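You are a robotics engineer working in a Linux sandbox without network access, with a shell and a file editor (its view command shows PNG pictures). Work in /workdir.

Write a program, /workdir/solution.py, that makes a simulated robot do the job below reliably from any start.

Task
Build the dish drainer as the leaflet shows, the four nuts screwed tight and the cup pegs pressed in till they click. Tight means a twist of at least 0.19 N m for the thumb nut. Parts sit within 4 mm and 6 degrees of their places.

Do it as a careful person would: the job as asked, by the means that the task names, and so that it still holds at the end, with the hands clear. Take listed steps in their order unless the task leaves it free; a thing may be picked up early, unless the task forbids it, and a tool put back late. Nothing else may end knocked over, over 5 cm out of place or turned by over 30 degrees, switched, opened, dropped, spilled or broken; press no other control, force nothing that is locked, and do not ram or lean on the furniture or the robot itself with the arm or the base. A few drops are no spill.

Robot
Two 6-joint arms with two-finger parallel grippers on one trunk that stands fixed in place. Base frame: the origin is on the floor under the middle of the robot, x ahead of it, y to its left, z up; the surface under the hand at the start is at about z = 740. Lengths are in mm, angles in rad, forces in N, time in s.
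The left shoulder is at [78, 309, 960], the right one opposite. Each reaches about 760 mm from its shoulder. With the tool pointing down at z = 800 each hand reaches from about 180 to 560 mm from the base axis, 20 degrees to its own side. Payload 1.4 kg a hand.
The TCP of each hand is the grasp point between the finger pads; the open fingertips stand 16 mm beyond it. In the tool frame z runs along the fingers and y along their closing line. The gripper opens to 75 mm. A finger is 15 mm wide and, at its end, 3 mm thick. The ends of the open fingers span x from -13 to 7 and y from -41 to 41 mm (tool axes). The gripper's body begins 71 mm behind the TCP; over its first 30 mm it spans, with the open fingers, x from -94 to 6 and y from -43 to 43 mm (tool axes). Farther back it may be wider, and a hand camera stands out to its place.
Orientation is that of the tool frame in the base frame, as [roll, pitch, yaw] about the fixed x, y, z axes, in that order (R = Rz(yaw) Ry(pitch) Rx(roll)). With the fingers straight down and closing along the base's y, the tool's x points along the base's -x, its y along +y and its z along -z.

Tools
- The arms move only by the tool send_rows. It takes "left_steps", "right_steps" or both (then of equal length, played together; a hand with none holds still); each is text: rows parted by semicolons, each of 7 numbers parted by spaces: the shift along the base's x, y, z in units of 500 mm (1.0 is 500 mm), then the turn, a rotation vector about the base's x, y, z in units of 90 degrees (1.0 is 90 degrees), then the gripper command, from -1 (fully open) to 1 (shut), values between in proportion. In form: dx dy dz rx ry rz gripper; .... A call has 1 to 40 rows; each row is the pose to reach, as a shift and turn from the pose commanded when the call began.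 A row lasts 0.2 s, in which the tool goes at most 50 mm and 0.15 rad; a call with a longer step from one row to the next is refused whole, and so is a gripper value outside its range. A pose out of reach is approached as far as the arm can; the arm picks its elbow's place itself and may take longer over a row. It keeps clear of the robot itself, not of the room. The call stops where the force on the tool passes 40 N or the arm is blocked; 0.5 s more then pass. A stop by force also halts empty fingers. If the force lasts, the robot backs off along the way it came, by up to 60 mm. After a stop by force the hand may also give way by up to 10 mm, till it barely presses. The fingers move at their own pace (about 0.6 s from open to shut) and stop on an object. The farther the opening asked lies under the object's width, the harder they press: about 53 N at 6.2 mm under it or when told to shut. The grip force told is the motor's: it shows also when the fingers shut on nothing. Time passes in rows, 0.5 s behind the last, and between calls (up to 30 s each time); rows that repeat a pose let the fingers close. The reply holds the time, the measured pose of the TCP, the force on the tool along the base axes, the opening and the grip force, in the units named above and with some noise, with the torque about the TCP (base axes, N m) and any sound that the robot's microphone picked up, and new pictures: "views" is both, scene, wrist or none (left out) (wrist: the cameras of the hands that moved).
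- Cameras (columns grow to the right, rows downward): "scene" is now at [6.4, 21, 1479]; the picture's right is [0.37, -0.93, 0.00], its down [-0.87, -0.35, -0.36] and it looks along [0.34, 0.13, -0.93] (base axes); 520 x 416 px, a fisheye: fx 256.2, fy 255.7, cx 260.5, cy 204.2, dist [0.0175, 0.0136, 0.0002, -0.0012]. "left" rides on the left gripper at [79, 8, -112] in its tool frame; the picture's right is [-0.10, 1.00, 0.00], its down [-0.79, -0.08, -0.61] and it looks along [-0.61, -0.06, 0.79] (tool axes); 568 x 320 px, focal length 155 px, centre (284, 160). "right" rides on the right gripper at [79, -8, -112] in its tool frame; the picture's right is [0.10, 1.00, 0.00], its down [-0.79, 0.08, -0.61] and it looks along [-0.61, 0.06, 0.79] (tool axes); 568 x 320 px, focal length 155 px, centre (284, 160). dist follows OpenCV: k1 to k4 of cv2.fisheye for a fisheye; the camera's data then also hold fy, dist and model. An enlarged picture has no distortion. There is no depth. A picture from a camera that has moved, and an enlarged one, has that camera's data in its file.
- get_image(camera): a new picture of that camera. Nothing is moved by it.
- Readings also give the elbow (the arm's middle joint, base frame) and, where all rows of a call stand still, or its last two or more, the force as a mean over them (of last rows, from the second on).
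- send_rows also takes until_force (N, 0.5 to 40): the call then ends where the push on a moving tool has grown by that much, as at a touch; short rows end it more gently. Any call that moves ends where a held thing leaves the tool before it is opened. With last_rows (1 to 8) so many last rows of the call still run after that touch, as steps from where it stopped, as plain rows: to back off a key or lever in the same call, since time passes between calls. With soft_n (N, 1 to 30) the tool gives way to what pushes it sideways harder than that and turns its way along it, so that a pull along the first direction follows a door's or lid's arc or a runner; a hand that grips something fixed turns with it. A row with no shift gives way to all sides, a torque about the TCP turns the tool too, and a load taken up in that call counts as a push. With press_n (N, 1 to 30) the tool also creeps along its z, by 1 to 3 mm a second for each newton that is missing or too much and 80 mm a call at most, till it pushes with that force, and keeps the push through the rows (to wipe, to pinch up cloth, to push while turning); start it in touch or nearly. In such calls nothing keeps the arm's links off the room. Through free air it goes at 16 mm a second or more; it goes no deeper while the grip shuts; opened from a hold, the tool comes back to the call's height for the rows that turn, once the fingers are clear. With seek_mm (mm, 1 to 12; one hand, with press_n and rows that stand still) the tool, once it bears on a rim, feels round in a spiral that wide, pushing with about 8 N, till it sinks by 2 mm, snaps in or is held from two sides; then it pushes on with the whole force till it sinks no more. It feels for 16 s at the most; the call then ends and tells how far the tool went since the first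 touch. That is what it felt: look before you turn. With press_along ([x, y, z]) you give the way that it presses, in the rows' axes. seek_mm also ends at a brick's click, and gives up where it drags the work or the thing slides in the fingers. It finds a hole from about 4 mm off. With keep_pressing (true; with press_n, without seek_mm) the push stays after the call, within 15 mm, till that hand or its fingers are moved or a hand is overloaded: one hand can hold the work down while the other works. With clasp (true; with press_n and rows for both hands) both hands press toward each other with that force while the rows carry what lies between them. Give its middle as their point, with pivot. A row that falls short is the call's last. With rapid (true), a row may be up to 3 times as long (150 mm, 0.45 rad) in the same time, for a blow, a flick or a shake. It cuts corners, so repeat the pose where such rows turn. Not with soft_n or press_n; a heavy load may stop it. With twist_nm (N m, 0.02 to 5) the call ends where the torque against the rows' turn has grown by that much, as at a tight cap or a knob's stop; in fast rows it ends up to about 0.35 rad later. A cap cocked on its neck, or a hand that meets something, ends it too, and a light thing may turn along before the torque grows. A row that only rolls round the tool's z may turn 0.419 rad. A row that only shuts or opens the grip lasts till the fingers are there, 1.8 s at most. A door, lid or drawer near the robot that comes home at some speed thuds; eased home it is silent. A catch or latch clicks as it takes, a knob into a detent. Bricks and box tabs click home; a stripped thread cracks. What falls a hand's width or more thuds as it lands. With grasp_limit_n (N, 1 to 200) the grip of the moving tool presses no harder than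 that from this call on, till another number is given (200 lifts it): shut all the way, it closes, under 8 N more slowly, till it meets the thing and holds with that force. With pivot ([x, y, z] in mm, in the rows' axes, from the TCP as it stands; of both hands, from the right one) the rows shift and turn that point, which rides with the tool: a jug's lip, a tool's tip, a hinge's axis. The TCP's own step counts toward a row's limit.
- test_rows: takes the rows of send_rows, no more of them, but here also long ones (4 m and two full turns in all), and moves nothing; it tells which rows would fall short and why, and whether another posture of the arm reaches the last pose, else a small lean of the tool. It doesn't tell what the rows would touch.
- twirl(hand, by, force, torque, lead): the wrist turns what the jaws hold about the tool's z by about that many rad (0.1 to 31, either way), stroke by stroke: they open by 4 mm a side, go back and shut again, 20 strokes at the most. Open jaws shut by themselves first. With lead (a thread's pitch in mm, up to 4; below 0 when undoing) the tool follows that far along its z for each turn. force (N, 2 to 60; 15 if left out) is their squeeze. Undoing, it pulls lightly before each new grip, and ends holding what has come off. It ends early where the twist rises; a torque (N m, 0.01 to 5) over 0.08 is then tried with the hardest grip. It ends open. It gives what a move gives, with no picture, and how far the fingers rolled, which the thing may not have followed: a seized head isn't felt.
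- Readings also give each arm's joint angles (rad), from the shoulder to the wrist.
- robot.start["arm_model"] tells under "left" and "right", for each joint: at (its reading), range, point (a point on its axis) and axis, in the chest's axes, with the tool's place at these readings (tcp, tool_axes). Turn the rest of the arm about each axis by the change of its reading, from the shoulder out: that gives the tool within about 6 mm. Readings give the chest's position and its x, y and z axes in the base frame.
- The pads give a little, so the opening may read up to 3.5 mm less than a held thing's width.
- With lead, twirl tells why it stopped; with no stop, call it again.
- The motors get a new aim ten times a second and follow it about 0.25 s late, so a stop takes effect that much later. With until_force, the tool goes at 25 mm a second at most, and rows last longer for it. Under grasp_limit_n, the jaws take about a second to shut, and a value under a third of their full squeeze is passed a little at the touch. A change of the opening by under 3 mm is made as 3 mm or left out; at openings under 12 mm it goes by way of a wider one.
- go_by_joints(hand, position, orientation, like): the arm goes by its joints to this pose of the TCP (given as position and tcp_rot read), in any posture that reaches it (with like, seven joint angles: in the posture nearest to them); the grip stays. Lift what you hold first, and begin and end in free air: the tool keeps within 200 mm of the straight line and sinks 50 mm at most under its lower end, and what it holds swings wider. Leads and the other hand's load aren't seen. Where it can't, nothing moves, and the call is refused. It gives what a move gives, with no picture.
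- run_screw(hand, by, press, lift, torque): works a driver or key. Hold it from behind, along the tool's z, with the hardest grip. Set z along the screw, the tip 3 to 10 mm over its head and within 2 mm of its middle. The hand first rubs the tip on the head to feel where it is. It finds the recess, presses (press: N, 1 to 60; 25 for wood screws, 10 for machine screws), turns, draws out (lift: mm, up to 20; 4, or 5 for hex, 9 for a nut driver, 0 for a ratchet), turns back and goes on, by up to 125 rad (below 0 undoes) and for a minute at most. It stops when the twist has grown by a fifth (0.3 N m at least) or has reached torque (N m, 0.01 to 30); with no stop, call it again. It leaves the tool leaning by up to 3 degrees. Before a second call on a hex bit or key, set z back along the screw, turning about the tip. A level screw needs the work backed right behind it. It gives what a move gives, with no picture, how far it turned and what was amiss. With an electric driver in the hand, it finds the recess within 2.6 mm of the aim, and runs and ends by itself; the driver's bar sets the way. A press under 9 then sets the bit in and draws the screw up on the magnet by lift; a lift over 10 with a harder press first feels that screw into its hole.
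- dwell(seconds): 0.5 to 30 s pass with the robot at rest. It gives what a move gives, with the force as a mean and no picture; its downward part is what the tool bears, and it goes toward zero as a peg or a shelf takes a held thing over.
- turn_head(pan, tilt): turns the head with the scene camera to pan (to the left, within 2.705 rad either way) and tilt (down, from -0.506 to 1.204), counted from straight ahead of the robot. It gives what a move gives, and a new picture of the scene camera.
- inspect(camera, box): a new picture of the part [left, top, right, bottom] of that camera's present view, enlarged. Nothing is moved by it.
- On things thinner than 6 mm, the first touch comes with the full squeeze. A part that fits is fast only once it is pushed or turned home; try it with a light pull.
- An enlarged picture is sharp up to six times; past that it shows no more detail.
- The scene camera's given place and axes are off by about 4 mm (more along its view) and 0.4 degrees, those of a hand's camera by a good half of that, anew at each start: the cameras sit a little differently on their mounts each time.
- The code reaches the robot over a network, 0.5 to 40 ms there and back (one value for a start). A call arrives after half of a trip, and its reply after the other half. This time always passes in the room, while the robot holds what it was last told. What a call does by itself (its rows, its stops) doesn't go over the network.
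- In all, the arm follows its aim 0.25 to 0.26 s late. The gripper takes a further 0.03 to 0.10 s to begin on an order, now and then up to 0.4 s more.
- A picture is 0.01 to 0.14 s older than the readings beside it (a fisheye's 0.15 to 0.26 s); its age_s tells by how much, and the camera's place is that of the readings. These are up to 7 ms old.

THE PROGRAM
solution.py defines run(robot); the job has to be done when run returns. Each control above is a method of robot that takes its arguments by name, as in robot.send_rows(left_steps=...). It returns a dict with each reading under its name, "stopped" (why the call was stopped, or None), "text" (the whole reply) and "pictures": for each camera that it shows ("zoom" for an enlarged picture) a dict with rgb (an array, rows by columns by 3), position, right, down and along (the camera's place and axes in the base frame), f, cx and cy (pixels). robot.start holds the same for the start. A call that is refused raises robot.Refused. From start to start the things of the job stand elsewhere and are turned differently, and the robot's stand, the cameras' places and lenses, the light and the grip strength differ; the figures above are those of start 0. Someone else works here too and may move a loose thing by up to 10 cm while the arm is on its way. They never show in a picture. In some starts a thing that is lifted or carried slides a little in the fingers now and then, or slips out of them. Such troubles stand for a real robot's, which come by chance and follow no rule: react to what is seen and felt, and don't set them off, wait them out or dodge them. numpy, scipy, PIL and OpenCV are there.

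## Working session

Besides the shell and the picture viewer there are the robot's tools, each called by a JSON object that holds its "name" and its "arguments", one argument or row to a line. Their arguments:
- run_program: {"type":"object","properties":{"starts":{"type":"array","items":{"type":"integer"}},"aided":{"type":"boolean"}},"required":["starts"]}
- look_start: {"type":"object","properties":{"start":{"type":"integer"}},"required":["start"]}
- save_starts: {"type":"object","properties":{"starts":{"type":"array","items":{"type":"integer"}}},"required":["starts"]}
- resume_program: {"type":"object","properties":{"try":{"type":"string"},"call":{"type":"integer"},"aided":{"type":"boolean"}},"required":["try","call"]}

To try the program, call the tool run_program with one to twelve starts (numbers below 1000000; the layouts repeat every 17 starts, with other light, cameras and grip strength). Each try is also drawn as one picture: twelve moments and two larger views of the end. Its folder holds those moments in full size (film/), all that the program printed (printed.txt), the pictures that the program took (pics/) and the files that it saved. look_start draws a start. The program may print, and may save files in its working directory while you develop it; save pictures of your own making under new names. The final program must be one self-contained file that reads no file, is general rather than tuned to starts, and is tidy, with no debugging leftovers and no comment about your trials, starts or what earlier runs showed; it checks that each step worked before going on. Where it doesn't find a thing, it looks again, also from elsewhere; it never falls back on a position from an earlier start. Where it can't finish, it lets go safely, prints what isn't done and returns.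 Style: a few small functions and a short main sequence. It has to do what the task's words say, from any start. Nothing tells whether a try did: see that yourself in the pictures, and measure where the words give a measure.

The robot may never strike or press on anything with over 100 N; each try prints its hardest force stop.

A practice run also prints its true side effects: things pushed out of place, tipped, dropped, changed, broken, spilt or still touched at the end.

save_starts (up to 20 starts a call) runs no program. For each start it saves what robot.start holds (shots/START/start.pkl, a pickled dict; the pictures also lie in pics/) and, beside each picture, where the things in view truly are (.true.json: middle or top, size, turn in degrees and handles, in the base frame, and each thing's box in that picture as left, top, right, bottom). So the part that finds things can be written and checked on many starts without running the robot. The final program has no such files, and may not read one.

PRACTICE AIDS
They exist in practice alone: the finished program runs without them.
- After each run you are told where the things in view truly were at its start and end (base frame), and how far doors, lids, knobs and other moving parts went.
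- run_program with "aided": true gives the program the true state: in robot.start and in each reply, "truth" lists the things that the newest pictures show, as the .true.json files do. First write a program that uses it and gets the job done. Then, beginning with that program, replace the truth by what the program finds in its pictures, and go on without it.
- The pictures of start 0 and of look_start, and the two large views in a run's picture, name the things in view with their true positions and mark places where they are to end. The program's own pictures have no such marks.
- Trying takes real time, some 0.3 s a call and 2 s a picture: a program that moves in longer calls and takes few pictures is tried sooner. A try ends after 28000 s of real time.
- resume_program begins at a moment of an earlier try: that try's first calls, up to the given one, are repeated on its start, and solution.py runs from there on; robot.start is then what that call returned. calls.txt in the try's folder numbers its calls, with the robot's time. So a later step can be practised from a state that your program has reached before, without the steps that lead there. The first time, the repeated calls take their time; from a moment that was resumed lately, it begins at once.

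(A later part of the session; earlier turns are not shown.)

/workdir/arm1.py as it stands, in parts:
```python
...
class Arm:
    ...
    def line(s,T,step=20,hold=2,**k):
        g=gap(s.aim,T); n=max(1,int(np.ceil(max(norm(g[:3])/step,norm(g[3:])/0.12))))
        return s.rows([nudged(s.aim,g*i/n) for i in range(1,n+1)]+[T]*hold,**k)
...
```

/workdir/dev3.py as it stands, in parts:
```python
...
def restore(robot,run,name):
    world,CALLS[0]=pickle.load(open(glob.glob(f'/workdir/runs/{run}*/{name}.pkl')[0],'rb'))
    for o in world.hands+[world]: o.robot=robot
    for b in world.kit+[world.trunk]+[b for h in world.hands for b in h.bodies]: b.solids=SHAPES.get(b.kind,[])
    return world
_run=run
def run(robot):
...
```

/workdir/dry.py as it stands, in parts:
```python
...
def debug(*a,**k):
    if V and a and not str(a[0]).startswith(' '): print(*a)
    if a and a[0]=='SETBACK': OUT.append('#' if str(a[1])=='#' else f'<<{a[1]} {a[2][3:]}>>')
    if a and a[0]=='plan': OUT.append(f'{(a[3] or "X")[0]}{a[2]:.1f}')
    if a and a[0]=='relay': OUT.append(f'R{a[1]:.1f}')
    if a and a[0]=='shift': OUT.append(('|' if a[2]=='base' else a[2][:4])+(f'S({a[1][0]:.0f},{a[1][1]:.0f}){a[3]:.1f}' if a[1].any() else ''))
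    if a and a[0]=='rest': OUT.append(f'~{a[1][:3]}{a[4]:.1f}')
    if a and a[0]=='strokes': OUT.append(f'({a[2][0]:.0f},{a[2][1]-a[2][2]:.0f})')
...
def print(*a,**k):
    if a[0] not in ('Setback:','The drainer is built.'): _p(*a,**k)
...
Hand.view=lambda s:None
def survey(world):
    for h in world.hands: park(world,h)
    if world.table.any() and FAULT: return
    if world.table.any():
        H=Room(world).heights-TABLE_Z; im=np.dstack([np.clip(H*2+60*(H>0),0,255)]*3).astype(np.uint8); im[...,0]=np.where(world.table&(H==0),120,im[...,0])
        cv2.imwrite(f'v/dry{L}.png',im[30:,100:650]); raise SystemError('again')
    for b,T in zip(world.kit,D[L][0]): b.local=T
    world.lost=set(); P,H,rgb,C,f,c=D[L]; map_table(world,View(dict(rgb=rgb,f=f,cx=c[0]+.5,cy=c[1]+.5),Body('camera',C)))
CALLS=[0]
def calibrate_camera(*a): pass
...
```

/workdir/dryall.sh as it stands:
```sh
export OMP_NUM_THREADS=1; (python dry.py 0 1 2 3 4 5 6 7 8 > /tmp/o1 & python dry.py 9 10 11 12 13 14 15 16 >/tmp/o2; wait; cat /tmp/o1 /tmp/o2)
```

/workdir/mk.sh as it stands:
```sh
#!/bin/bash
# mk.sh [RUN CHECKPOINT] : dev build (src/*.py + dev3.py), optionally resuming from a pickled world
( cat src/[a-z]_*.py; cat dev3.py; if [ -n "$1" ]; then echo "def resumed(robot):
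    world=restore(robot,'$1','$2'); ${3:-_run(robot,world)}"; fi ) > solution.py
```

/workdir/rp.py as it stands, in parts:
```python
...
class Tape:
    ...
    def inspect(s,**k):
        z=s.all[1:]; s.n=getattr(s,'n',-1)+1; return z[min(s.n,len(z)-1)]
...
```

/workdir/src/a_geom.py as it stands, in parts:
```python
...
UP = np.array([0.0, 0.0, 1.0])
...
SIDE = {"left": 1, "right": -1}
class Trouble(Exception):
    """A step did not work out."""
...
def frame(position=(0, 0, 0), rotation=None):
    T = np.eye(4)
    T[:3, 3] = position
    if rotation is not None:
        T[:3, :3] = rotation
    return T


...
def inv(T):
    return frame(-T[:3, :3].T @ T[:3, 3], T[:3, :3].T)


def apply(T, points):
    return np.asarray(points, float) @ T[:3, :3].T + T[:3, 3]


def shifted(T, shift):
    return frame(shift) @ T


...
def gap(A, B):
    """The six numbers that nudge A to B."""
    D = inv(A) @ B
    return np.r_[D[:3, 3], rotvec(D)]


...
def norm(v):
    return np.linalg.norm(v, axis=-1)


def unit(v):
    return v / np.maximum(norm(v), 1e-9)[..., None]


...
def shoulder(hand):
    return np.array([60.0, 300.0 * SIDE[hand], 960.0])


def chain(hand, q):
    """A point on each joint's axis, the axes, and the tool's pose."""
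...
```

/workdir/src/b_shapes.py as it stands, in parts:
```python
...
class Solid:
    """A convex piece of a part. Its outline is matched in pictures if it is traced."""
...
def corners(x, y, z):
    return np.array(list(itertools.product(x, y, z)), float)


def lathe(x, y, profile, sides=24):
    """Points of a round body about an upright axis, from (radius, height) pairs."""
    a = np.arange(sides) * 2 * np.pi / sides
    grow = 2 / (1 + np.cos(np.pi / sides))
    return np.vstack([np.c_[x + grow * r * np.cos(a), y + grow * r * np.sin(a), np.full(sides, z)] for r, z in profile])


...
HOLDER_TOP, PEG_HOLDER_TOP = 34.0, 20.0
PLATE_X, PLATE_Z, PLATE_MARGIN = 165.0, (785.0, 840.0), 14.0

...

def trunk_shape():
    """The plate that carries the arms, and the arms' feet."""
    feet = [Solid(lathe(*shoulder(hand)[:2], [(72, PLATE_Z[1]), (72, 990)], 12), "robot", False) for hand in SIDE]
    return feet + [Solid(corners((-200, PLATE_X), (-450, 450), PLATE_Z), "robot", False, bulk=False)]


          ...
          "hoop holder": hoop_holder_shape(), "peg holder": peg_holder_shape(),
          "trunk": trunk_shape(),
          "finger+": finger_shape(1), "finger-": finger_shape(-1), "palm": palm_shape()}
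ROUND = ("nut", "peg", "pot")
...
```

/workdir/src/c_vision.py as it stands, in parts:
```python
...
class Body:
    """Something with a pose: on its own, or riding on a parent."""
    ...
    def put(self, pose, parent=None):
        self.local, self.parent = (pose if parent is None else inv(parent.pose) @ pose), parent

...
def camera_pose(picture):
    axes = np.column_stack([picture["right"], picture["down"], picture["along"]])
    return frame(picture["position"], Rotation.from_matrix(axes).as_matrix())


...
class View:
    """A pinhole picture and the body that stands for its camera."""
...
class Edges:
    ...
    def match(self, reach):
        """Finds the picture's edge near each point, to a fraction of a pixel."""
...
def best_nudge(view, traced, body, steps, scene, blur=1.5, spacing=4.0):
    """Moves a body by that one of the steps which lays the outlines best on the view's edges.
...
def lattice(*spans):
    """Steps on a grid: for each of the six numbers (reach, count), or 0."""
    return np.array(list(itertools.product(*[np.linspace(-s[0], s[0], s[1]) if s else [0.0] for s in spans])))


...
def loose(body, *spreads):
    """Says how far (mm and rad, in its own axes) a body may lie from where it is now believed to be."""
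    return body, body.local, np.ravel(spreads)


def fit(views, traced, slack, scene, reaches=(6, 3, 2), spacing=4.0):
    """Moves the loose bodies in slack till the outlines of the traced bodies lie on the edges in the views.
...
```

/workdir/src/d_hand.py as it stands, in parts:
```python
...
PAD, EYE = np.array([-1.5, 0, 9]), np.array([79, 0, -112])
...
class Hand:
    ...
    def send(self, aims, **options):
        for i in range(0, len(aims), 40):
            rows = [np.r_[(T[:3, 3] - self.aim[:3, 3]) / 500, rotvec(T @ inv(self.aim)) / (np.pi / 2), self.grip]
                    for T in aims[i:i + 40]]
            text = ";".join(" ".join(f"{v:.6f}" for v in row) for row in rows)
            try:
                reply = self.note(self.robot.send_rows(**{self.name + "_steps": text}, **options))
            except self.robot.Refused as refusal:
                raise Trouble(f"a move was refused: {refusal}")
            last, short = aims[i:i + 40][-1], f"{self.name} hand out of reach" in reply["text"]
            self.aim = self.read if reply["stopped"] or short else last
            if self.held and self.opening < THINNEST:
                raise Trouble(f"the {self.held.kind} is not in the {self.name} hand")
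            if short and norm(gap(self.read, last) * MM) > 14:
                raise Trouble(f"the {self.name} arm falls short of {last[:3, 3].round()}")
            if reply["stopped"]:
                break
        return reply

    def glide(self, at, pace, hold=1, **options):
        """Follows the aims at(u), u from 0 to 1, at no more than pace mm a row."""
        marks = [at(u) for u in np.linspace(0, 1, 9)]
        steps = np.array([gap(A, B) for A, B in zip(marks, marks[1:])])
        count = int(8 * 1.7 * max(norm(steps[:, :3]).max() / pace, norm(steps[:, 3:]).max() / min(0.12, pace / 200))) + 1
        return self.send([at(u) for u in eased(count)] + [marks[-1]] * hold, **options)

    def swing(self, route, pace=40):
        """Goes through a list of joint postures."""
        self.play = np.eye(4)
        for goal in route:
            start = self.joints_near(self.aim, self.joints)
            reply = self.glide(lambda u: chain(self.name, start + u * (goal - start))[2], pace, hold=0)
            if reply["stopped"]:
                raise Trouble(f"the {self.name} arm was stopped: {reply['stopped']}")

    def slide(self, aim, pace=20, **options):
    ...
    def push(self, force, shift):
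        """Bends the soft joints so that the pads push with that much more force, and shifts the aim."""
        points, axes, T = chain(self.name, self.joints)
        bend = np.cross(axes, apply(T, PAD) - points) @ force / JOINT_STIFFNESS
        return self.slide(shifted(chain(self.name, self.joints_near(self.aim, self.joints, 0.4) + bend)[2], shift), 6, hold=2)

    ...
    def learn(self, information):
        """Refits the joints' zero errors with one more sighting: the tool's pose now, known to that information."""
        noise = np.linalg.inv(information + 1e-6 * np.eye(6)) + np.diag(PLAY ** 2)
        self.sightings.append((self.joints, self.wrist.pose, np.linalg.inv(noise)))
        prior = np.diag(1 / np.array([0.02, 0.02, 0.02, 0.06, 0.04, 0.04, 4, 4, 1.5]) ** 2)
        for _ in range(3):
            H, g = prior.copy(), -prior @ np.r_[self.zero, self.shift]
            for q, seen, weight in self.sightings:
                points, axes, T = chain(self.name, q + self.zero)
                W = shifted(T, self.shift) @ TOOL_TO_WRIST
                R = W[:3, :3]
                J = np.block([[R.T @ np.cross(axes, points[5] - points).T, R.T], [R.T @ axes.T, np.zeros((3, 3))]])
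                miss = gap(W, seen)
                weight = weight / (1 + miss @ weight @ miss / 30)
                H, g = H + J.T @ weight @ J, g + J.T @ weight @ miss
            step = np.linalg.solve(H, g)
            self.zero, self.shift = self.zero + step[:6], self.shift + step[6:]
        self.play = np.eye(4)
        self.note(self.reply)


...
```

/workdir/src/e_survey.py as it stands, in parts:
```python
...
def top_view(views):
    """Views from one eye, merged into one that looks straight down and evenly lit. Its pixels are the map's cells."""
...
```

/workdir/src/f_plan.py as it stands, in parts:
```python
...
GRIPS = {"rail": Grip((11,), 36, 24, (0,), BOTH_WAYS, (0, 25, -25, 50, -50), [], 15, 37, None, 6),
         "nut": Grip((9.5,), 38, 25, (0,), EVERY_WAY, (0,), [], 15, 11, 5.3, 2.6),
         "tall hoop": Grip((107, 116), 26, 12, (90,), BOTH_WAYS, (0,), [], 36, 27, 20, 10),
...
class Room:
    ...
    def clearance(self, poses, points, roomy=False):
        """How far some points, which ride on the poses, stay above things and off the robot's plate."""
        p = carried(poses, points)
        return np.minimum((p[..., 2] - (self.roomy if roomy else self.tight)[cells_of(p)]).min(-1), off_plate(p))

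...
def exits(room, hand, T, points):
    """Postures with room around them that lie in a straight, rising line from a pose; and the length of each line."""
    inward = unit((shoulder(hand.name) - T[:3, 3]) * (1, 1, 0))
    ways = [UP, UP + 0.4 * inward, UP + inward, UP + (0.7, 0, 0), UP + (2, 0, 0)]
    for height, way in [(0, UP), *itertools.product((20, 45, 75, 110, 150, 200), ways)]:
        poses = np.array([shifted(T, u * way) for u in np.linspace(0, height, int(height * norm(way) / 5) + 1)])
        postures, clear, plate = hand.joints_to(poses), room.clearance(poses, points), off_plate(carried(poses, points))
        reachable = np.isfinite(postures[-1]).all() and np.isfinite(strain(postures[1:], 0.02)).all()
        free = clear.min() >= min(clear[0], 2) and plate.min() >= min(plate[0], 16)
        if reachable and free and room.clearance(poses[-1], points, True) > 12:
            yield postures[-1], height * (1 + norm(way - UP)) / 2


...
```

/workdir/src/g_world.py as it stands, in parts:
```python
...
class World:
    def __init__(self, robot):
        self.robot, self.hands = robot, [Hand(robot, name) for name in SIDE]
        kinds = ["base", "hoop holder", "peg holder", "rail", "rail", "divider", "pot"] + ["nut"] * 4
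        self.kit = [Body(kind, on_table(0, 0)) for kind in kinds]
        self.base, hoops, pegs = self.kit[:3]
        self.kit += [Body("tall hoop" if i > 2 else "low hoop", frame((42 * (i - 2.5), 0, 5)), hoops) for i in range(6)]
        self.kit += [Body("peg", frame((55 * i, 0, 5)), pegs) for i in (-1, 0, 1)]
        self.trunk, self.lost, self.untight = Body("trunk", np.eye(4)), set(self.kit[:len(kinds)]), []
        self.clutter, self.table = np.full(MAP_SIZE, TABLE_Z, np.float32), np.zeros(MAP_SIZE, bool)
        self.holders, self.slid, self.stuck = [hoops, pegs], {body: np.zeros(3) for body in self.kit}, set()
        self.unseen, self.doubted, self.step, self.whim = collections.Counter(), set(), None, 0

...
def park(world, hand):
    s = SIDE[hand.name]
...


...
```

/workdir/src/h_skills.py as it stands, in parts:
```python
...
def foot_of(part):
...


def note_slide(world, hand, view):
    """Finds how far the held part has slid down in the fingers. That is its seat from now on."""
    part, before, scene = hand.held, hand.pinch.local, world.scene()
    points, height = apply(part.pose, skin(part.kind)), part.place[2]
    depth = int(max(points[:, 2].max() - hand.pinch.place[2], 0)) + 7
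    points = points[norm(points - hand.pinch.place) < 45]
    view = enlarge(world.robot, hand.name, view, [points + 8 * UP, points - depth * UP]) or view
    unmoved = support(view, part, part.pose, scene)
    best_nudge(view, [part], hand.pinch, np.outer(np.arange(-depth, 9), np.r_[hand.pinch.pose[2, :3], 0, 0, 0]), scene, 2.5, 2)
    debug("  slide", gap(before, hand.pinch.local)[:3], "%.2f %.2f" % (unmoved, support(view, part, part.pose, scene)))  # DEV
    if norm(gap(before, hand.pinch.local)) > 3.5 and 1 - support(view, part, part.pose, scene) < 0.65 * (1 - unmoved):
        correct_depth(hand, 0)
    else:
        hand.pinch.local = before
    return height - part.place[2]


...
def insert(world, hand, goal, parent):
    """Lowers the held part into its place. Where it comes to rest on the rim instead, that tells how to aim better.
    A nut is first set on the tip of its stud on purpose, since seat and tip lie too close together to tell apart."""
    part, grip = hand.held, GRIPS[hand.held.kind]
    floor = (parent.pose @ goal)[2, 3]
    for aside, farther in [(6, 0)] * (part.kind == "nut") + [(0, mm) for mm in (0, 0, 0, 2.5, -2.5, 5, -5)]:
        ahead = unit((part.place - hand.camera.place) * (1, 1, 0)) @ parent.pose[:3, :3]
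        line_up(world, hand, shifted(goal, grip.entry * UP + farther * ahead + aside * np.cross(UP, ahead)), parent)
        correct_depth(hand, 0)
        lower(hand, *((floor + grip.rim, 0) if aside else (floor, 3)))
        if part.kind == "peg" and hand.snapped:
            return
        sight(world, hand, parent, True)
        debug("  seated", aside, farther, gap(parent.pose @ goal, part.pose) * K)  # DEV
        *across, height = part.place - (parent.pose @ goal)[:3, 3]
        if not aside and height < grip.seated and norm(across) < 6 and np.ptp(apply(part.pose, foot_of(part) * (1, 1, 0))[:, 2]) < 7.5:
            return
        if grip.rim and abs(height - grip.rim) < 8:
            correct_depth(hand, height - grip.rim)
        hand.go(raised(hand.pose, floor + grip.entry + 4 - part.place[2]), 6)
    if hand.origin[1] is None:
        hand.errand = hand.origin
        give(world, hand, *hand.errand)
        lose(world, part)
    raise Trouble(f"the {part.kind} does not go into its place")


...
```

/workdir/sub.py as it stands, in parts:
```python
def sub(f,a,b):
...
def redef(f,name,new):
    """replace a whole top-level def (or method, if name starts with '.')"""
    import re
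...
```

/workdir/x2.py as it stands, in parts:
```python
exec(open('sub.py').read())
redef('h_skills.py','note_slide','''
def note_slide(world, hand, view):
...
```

```bash
cd /workdir && python - <<'P'
exec(open('sub.py').read())
sub('b_shapes','PLATE_X, PLATE_Z, PLATE_MARGIN = 165.0, (785.0, 840.0), 14.0','PLATE_X, PLATE_Z, PLATE_MARGIN = 166.3, (785.0, 840.0), 12.7')
redef('b_shapes','trunk_shape','''
def plate_shape():
    """The plate that carries the arms."""
    return [Solid(corners((-200, PLATE_X), (-446, 446), PLATE_Z), "robot", bulk=False)]


def trunk_shape():
    feet = [Solid(lathe(*shoulder(hand)[:2], [(72, PLATE_Z[1]), (72, 990)], 12), "robot", False) for hand in SIDE]
    return feet + plate_shape()
''')
sub('b_shapes','''          "trunk": trunk_shape(),
''','''          "plate": plate_shape(), "trunk": trunk_shape(),
''')
sub('g_world','''def survey(world):
    """Finds all that stands on the table with the head's camera."""
    for hand in world.hands:
        park(world, hand)
    world.robot.turn_head(pan=0.0, tilt=1.0)
    boxes = [[left, top, left + 110, top + 110] for top in (100, 200) for left in (55, 155, 255, 355)]
    pictures = [world.robot.inspect(camera="scene", box=box)["pictures"]["zoom"] for box in boxes]
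    top = top_view([View(picture, Body("camera", camera_pose(picture))) for picture in pictures])
''','''def head_view(world):
    """The table from above, through the head's camera. At first the robot's own plate shows how far that camera is off."""
    world.robot.turn_head(pan=0.0, tilt=1.0)
    boxes = [[left, top, left + 110, top + 110] for top in (100, 200) for left in (55, 155, 255, 355)]
    pictures = [world.robot.inspect(camera="scene", box=box)["pictures"]["zoom"] for box in boxes]
    views = [View(picture, Body("camera", camera_pose(picture), world.head)) for picture in pictures]
    if world.base in world.lost:
        top, plate = top_view(views), Body("plate", np.eye(4))
        best_nudge(top, [plate], plate, lattice((16, 17), (16, 17), 0, 0, 0, 0), [plate], spacing=2)
        fit([top], [plate], [loose(plate, 7, 7, 8, 0, 0, 0.007)], [plate], (6, 4, 3, 2), 1)
        world.head.local = inv(plate.local) @ world.head.local
        debug("head", gap(np.eye(4), world.head.local) * K)  # DEV
    return top_view(views)


def survey(world):
    """Finds all that stands on the table."""
    for hand in world.hands:
        park(world, hand)
    top = head_view(world)
''')
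sub('g_world','''        self.trunk, self.lost, self.untight = Body("trunk", np.eye(4)), set(self.kit[:len(kinds)]), []
''','''        self.head, self.trunk = Body("head", np.eye(4)), Body("trunk", np.eye(4))
        self.lost, self.untight = set(self.kit[:len(kinds)]), []
''')
sub('d_hand','0.06, 0.04, 0.04, 4, 4, 1.5]','0.06, 0.04, 0.04, 2.5, 2.5, 1.5]')
sub('d_hand','''            if reply["stopped"]:
                break
''','''            if reply["stopped"] and "twist_nm" not in options:
                raise Trouble(f"the {self.name} arm was stopped: {reply['stopped']}")
            if reply["stopped"]:
                break
''')
sub('d_hand','''            reply = self.glide(lambda u: chain(self.name, start + u * (goal - start))[2], pace, hold=0)
            if reply["stopped"]:
                raise Trouble(f"the {self.name} arm was stopped: {reply['stopped']}")
''','''            self.glide(lambda u: chain(self.name, start + u * (goal - start))[2], pace, hold=0)
''')
sub('f_plan','''    """Postures with room around them that lie in a straight, rising line from a pose; and the length of each line."""''','''    """Postures with room around them that lie in a straight, rising line from a pose; and what each line costs."""''')
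sub('f_plan','''        if reachable and free and room.clearance(poses[-1], points, True) > 12:
            yield postures[-1], height * (1 + norm(way - UP)) / 2
''','''        if reachable and free and room.clearance(poses[-1], points, True) > 12:
            yield postures[-1], height * (1 + norm(way - UP)) / 2 + 20 * (room.clearance(poses, points, True) < 5).sum()
''')
sub('f_plan','[], 15, 11, 5.3, 2.6)','[], 15, 11, 6, 3)')
redef('h_skills','correct_depth','''
def bear_down(hand):
    """Pushes the held part down till it yields no more; the joints' friction alone can stall a lighter touch."""
    for _ in range(4):
        before = hand.read[2, 3]
        hand.push(-5 * UP, (0, 0, 0))
        debug("  bear %.1f" % (before - hand.read[2, 3]), hand.force)  # DEV
        if before - hand.read[2, 3] < 1.8:
            return


def correct_depth(hand, error):
    """A picture tells the way to the held part better than its distance. A touch has shown its height to be out by so much,
    which says the less about that distance, the flatter the camera looks."""
    part = hand.held
    ray = unit(part.place - hand.camera.place)
    pose = shifted(part.pose, -error * ray * ray[2] / (ray[2] ** 2 + 0.05))
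    hand.pinch.local = frame(PAD)
    part.put(pose, hand.pinch)
''')
sub('h_skills','''        if part.kind == "peg" and hand.snapped:
            return
        sight''','''        if part.kind == "nut":
            bear_down(hand)
        if part.kind == "peg" and hand.snapped:
            return
        sight''')
sub('h_skills','''        if not aside and height < grip.seated and norm(across) < 6 and np.ptp(apply(part.pose, foot_of(part) * (1, 1, 0))[:, 2]) < 7.5:
            return
        if grip.rim and abs(height - grip.rim) < 8:
''','''        level = np.ptp(apply(part.pose, foot_of(part) * (1, 1, 0))[:, 2]) < 7.5
        if not aside and abs(height) < grip.seated and norm(across) < 6 and level:
            return
        if grip.rim and abs(height - grip.rim) < 8 and (aside or part.kind != "nut"):
''')
P
cat > t46.py <<'P'
import re,glob,sys,numpy as np,collections
np.set_printoptions(precision=1,suppress=True,linewidth=200)
D=collections.defaultdict(list)
for f in sorted(glob.glob('runs/05[2348]_*/debug.txt')):
    for seg in re.split(r'\nplan ',open(f).read())[1:]:
        kind=re.match(r'(\w+(?: hoop)?)',seg)[1]; S=re.findall(r'seated 0 \S+ \[(.*)\]',seg)
        if S: D[kind].append(float(S[-1].split()[2]))
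for k,v in D.items(): print(k,len(v),np.percentile(v,[0,2,10,50,90,98,100]))
P
python t46.py
```

```text
rail 97 [-1.7 -1.6 -0.7  0.5  2.2  3.9  5.2]
nut 189 [-1.4 -1.3 -1.  -0.7 -0.5  0.3  2.5]
tall hoop 124 [-1.5 -1.2 -0.5  0.4  1.8  2.5  3. ]
low hoop 120 [-2.1 -0.9 -0.1  0.6  1.4  3.2  6.1]
peg 119 [3.3 4.3 4.8 6.2 7.4 8.7 9.1]
pot 38 [-8.1 -3.9 -0.8  0.6  1.7  2.7  3.3]
divider 37 [-1.  -0.9 -0.5  0.7  1.8  3.   3.4]
```

```bash
cd /workdir && python - <<'P'
exec(open('sub.py').read())
sub('h_skills','''        if not aside and abs(height) < grip.seated and norm(across) < 6 and level:
''','''        beside_stud = part.kind == "nut" and height < -grip.seated
        if height < grip.seated and norm(across) < 6 and level and not (aside or beside_stud):
''')
s=open('dev3.py').read()
s=s.replace("    return world\n_run=run","    world.__dict__.setdefault('head',Body('head',np.eye(4)))\n    return world\n_run=run"); open('dev3.py','w').write(s)
P
cat dry.py; time python dry.py 9 14 8 | tail -12
```

```text
import sys,time,traceback
exec(open('lib.py').read())
D=pickle.load(open('v/surveys.pkl','rb')); START=load('021')[0][2]; K=np.ones(6); OUT=[]
V='-v' in sys.argv; FAULT=float(os.environ.get('FAULT',0)); RNG=np.random.default_rng(int(os.environ.get('SEED',0)))
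def debug(*a,**k):
    if V and a and not str(a[0]).startswith(' '): print(*a)
    if a and a[0]=='SETBACK': OUT.append('#' if str(a[1])=='#' else f'<<{a[1]} {a[2][3:]}>>')
    if a and a[0]=='plan': OUT.append(f'{(a[3] or "X")[0]}{a[2]:.1f}')
    if a and a[0]=='relay': OUT.append(f'R{a[1]:.1f}')
    if a and a[0]=='shift': OUT.append(('|' if a[2]=='base' else a[2][:4])+(f'S({a[1][0]:.0f},{a[1][1]:.0f}){a[3]:.1f}' if a[1].any() else ''))
    if a and a[0]=='rest': OUT.append(f'~{a[1][:3]}{a[4]:.1f}')
    if a and a[0]=='strokes': OUT.append(f'({a[2][0]:.0f},{a[2][1]-a[2][2]:.0f})')
def snap(*a): pass
_p=print
def print(*a,**k):
    if a[0] not in ('Setback:','The drainer is built.'): _p(*a,**k)
def checkpoint(*a): pass
class Fake:
    Refused=KeyError
    start=START
def send(self,aims,**o):
    A=[self.aim]+list(aims)
    for a,b in zip(A,A[1:]): assert norm(gap(a,b)[:3])<50 and norm(gap(a,b)[3:])<.15,gap(a,b)
    self.aim=T=aims[-1]; n=self.name; q=joints_for(n,T); assert np.isfinite(q).all()
    w=(1-self.grip)*37.5
    if w<1: w=GRIPS[self.held.kind].width-1 if self.held else 25
    Fake.rows+=len(aims)
    return self.note({n+'_position':T[:3,3],n+'_tcp_rot':Rotation.from_matrix(T[:3,:3]).as_euler('xyz'),n+'_opening':w,n+'_contact_force':[0,0,0],n+'_torque':[0,0,1],n+'_joint angles':np.insert(q,2,0),'stopped':'twist' if 'twist_nm' in o else None,'text':'heard: snap'})
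Hand.send=send
def look(world,hand,view,traced,*a):
    if RNG.random()<FAULT: raise Trouble('#')
    return {b:1 for b in traced}
def best_nudge(*a,**k): pass
def note_slide(*a): return 0
def support(view,body,pose,scene): return -norm(gap(body.pose,pose))
Hand.view=lambda s:None
def survey(world):
    for h in world.hands: park(world,h)
    if world.table.any() and FAULT: return
    if world.table.any():
        H=Room(world).heights-TABLE_Z; im=np.dstack([np.clip(H*2+60*(H>0),0,255)]*3).astype(np.uint8); im[...,0]=np.where(world.table&(H==0),120,im[...,0])
        cv2.imwrite(f'v/dry{L}.png',im[30:,100:650]); raise SystemError('again')
    for b,T in zip(world.kit,D[L][0]): b.local=T
    world.lost=set(); P,H,rgb,C,f,c=D[L]; map_table(world,View(dict(rgb=rgb,f=f,cx=c[0]+.5,cy=c[1]+.5),Body('camera',C)))
CALLS=[0]
def calibrate_camera(*a): pass
def calibrate_arm(world,hand):
    hand.sightings=[0]*7
    for p in viewpoints(world,hand,world.base.place,7,(160,220)): travel(world,hand,p)
def lower(hand,floor,*a):
    hand.go(raised(hand.pose,floor-hand.held.place[2])); return 0
for L in [int(a) for a in sys.argv[1:] if a!='-v'] or range(17):
    OUT.clear(); Fake.rows=0; t=time.time()
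    try: run(Fake())
    except Exception as e: OUT.append('FAIL '+str(e)+' @'+'>'.join(f.name for f in traceback.extract_tb(e.__traceback__)[2:]))
    print(L,f'{time.time()-t:.0f}s {Fake.rows*.2:.0f}s',*OUT,flush=True) if not FAULT else print(L,OUT.count('#'),*[o for o in OUT if '<<' in o or 'FAIL' in o],flush=True)
9 12s 326s |S(-30,-20)inf l0.0 l0.0 | r0.0 <<the nut does not go into its place ['add_part', 'carry', 'give', 'insert']>> FAIL again @attempt><lambda>>get_ready>survey
14 18s 392s ~nut2.0 ~nut2.6 ~nut3.5 |S(-140,20)0.1 l1.2 l0.3 | l0.0 <<the nut does not go into its place ['add_part', 'carry', 'give', 'insert']>> FAIL again @attempt><lambda>>get_ready>survey
8 19s 433s ~pot0.6 ~nut0.9 |S(-140,-20)0.7 l0.0 l0.0 | r0.0 <<the nut does not go into its place ['add_part', 'carry', 'give', 'insert']>> FAIL again @attempt><lambda>>get_ready>survey
real	0m49.990s
user	0m49.307s
sys	0m0.440s
```

```bash
cd /workdir && sed -i 's/^def note_slide(\*a): return 0/def note_slide(*a): return 0\ndef bear_down(*a): pass/' dry.py && time bash dryall.sh | cut -c1-250
```

```text
0 41s 1031s ~nut0.4 ~nut0.8 |S(-140,-20)1.6 l0.3 l0.1 | l0.0 (0,156) r0.0 (0,156) r0.5 (0,120) r1.5 (10,156) | r0.1 r0.0 r0.0 | r2.6 r0.0 r0.0 | l0.0 l0.0 l0.0 | r0.0 | r0.9
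1 40s 1009s ~nut0.6 ~nut0.5 |S(-160,0)0.9 l0.4 l0.1 | l0.0 (0,156) r0.0 (0,156) r0.0 (0,132) r1.5 (10,156) | r0.1 r0.0 r0.3 | r2.6 r0.0 r0.0 | l0.0 l0.0 l0.0 | r0.7 | r0.0
2 39s 1007s ~nut0.3 ~nut0.5 |S(-160,-50)0.1 l0.4 l0.0 | r0.0 (0,96) l0.0 (10,156) l0.0 (0,156) r0.2 (0,120) | r1.7 r2.3 Xinf R1.7 hoopS(-62,2)0.0 r0.6 hoopS(38,-2)0.0 | r2.7 r0.1 r0.0 | l0.0 l0.2 l0.7 | r0.0 | r0.0
3 42s 962s ~nut0.6 |S(-110,20)0.2 l0.6 l1.6 | r0.0 (0,156) r0.0 (0,156) r0.4 (20,96) r0.8 (35,96) | Xinf R2.0 hoopS(-33,3)0.0 r1.8 Xinf R3.2 ~div0.3 hoopS(-62,6)0.0 r0.7 Xinf R1.2 hoopS(-62,6)0.0 r0.2 hoopS(133,-15)0.0 | r2.6 r0.0 r0.0 | l0.7 l0.3 l0
4 39s 1004s ~nut0.4 ~nut0.7 ~nut0.8 |S(-190,-10)0.0 l0.0 l0.0 | r0.0 (0,144) l0.0 (0,156) l0.0 (0,156) l0.0 (0,144) | r1.5 r1.0 r1.0 | r2.7 r0.1 r0.0 | l0.0 l0.0 l0.0 | r0.0 | r0.0
5 38s 975s ~nut1.0 |S(-150,-40)0.0 l0.1 l1.0 | l0.0 (0,156) l0.0 (0,156) l0.3 (0,120) l0.7 (0,108) | r1.0 r1.2 Xinf R1.5 hoopS(-62,-0)0.0 r0.5 hoopS(38,0)0.0 | r2.7 r0.0 r0.0 | l0.0 l0.0 l0.1 | r0.0 | r0.0
6 41s 1018s ~nut0.5 ~nut0.9 ~nut0.9 |S(-150,-10)0.0 l0.0 l0.0 | l0.0 (0,156) l0.0 (0,156) l0.0 (0,156) l0.2 (0,156) | r0.0 r0.0 r0.0 | r0.1 r0.0 r2.6 | l0.7 l0.3 l0.0 | r1.4 | r1.1
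7 39s 974s ~nut0.6 ~nut0.5 |S(-80,-10)0.0 l0.5 l0.1 | l0.0 (10,156) l0.0 (0,156) r0.0 (0,96) r0.0 (0,120) | r0.4 r0.1 r0.1 | r2.6 r0.0 r0.0 | l0.0 l0.0 l0.0 | r0.0 | r0.0
8 39s 1059s ~pot0.6 ~nut0.9 |S(-140,-20)0.7 l0.0 l0.0 | r0.0 (0,120) r0.0 (0,144) l0.0 (0,156) l0.0 (0,156) | r2.9 r2.5 r4.0 R1.5 hoopS(-33,1)0.0 r1.3 | r2.8 r0.1 r0.0 | l0.0 l0.2 l0.7 | l0.0 | r0.0
9 41s 983s |S(-30,-20)inf l0.0 l0.0 | r0.0 (0,156) l0.0 (0,156) r0.2 (0,156) l3.1 (0,156) | l1.5 r1.6 r0.6 | r2.8 r0.1 r0.0 | l0.0 l0.0 l0.0 | r0.0 | r0.0
10 40s 997s ~nut0.6 ~nut0.8 |S(-140,-10)0.0 l0.4 l0.1 | l0.0 (10,156) r0.0 (0,144) l0.0 (0,156) r1.1 (0,132) | r1.0 r0.6 r0.9 | r2.7 r0.1 r0.0 | l0.0 l0.0 l0.0 | r3.1 | r0.0
11 44s 1060s ~nut0.3 ~nut0.3 |S(-130,10)0.0 l0.1 l0.0 | r0.0 (0,156) r0.0 (0,156) r0.0 (0,156) l0.0 (0,156) | Xinf R0.7 hoopS(-23,24)0.0 r0.5 Xinf R2.6 ~div0.8 hoopS(-62,0)0.0 r0.1 r1.4 hoopS(65,-11)0.0 | r2.6 r0.0 r0.0 | l0.0 l0.0 l0.0 | r1.1 | r0.0
12 42s 1045s ~nut0.3 ~nut1.0 ~nut0.7 |S(-140,10)0.4 l0.2 l0.0 | r0.0 (0,156) l0.0 (0,156) r0.2 (0,132) l0.6 (0,144) | r0.2 r0.1 r0.1 | r2.6 r0.0 r0.0 | l0.0 l0.0 l0.3 | r0.0 | r0.0
13 33s 949s |S(-110,10)1.0 l0.0 l0.0 | l0.0 (0,156) r0.0 (0,156) r0.2 (0,156) r1.2 (0,156) | r1.8 r1.0 r0.9 | r2.7 r0.0 r0.0 | l0.0 l0.0 l0.0 | r0.4 | r0.0
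14 43s 1037s ~nut2.0 ~nut2.6 ~nut3.5 |S(-140,20)0.1 l1.2 l0.3 | l0.0 (0,156) l0.2 (10,156) l1.0 (0,156) l5.1 (10,144) | r1.0 r1.7 Xinf R1.6 hoopS(-62,3)0.0 r0.6 hoopS(38,-3)0.0 | r3.0 r0.1 r0.1 | l0.0 l0.0 l0.0 | r1.5 | Xinf R11.5 r0.8
15 39s 964s ~nut0.5 ~nut0.5 |S(-110,30)0.1 l0.3 l0.0 | r0.0 (0,156) r0.0 (0,156) l0.7 (35,108) l1.1 (28,72) | r2.0 r1.7 Xinf R1.5 hoopS(-62,0)0.0 r0.5 hoopS(38,-0)0.0 | r2.7 r0.0 r0.0 | l0.4 l0.0 l0.5 | r1.2 | r0.8
16 42s 1070s ~div0.5 ~nut0.4 |S(-110,20)0.7 l0.1 l0.1 | r0.0 (0,156) l0.0 (0,156) r0.9 (0,156) Xinf R2.7 hoopS(62,-2)0.0 r1.7 (0,156) hoopS(-38,2)0.0 | r0.3 r0.1 r0.1 | r2.6 r0.0 r0.0 | l0.0 l0.0 l0.0 | r0.0 | l0.3
real	5m58.247s
user	11m11.722s
sys	0m3.049s
```

```bash
cd /workdir && ./mk.sh && python -c "import ast;ast.parse(open('solution.py').read())"
```

```text
(no output)
```

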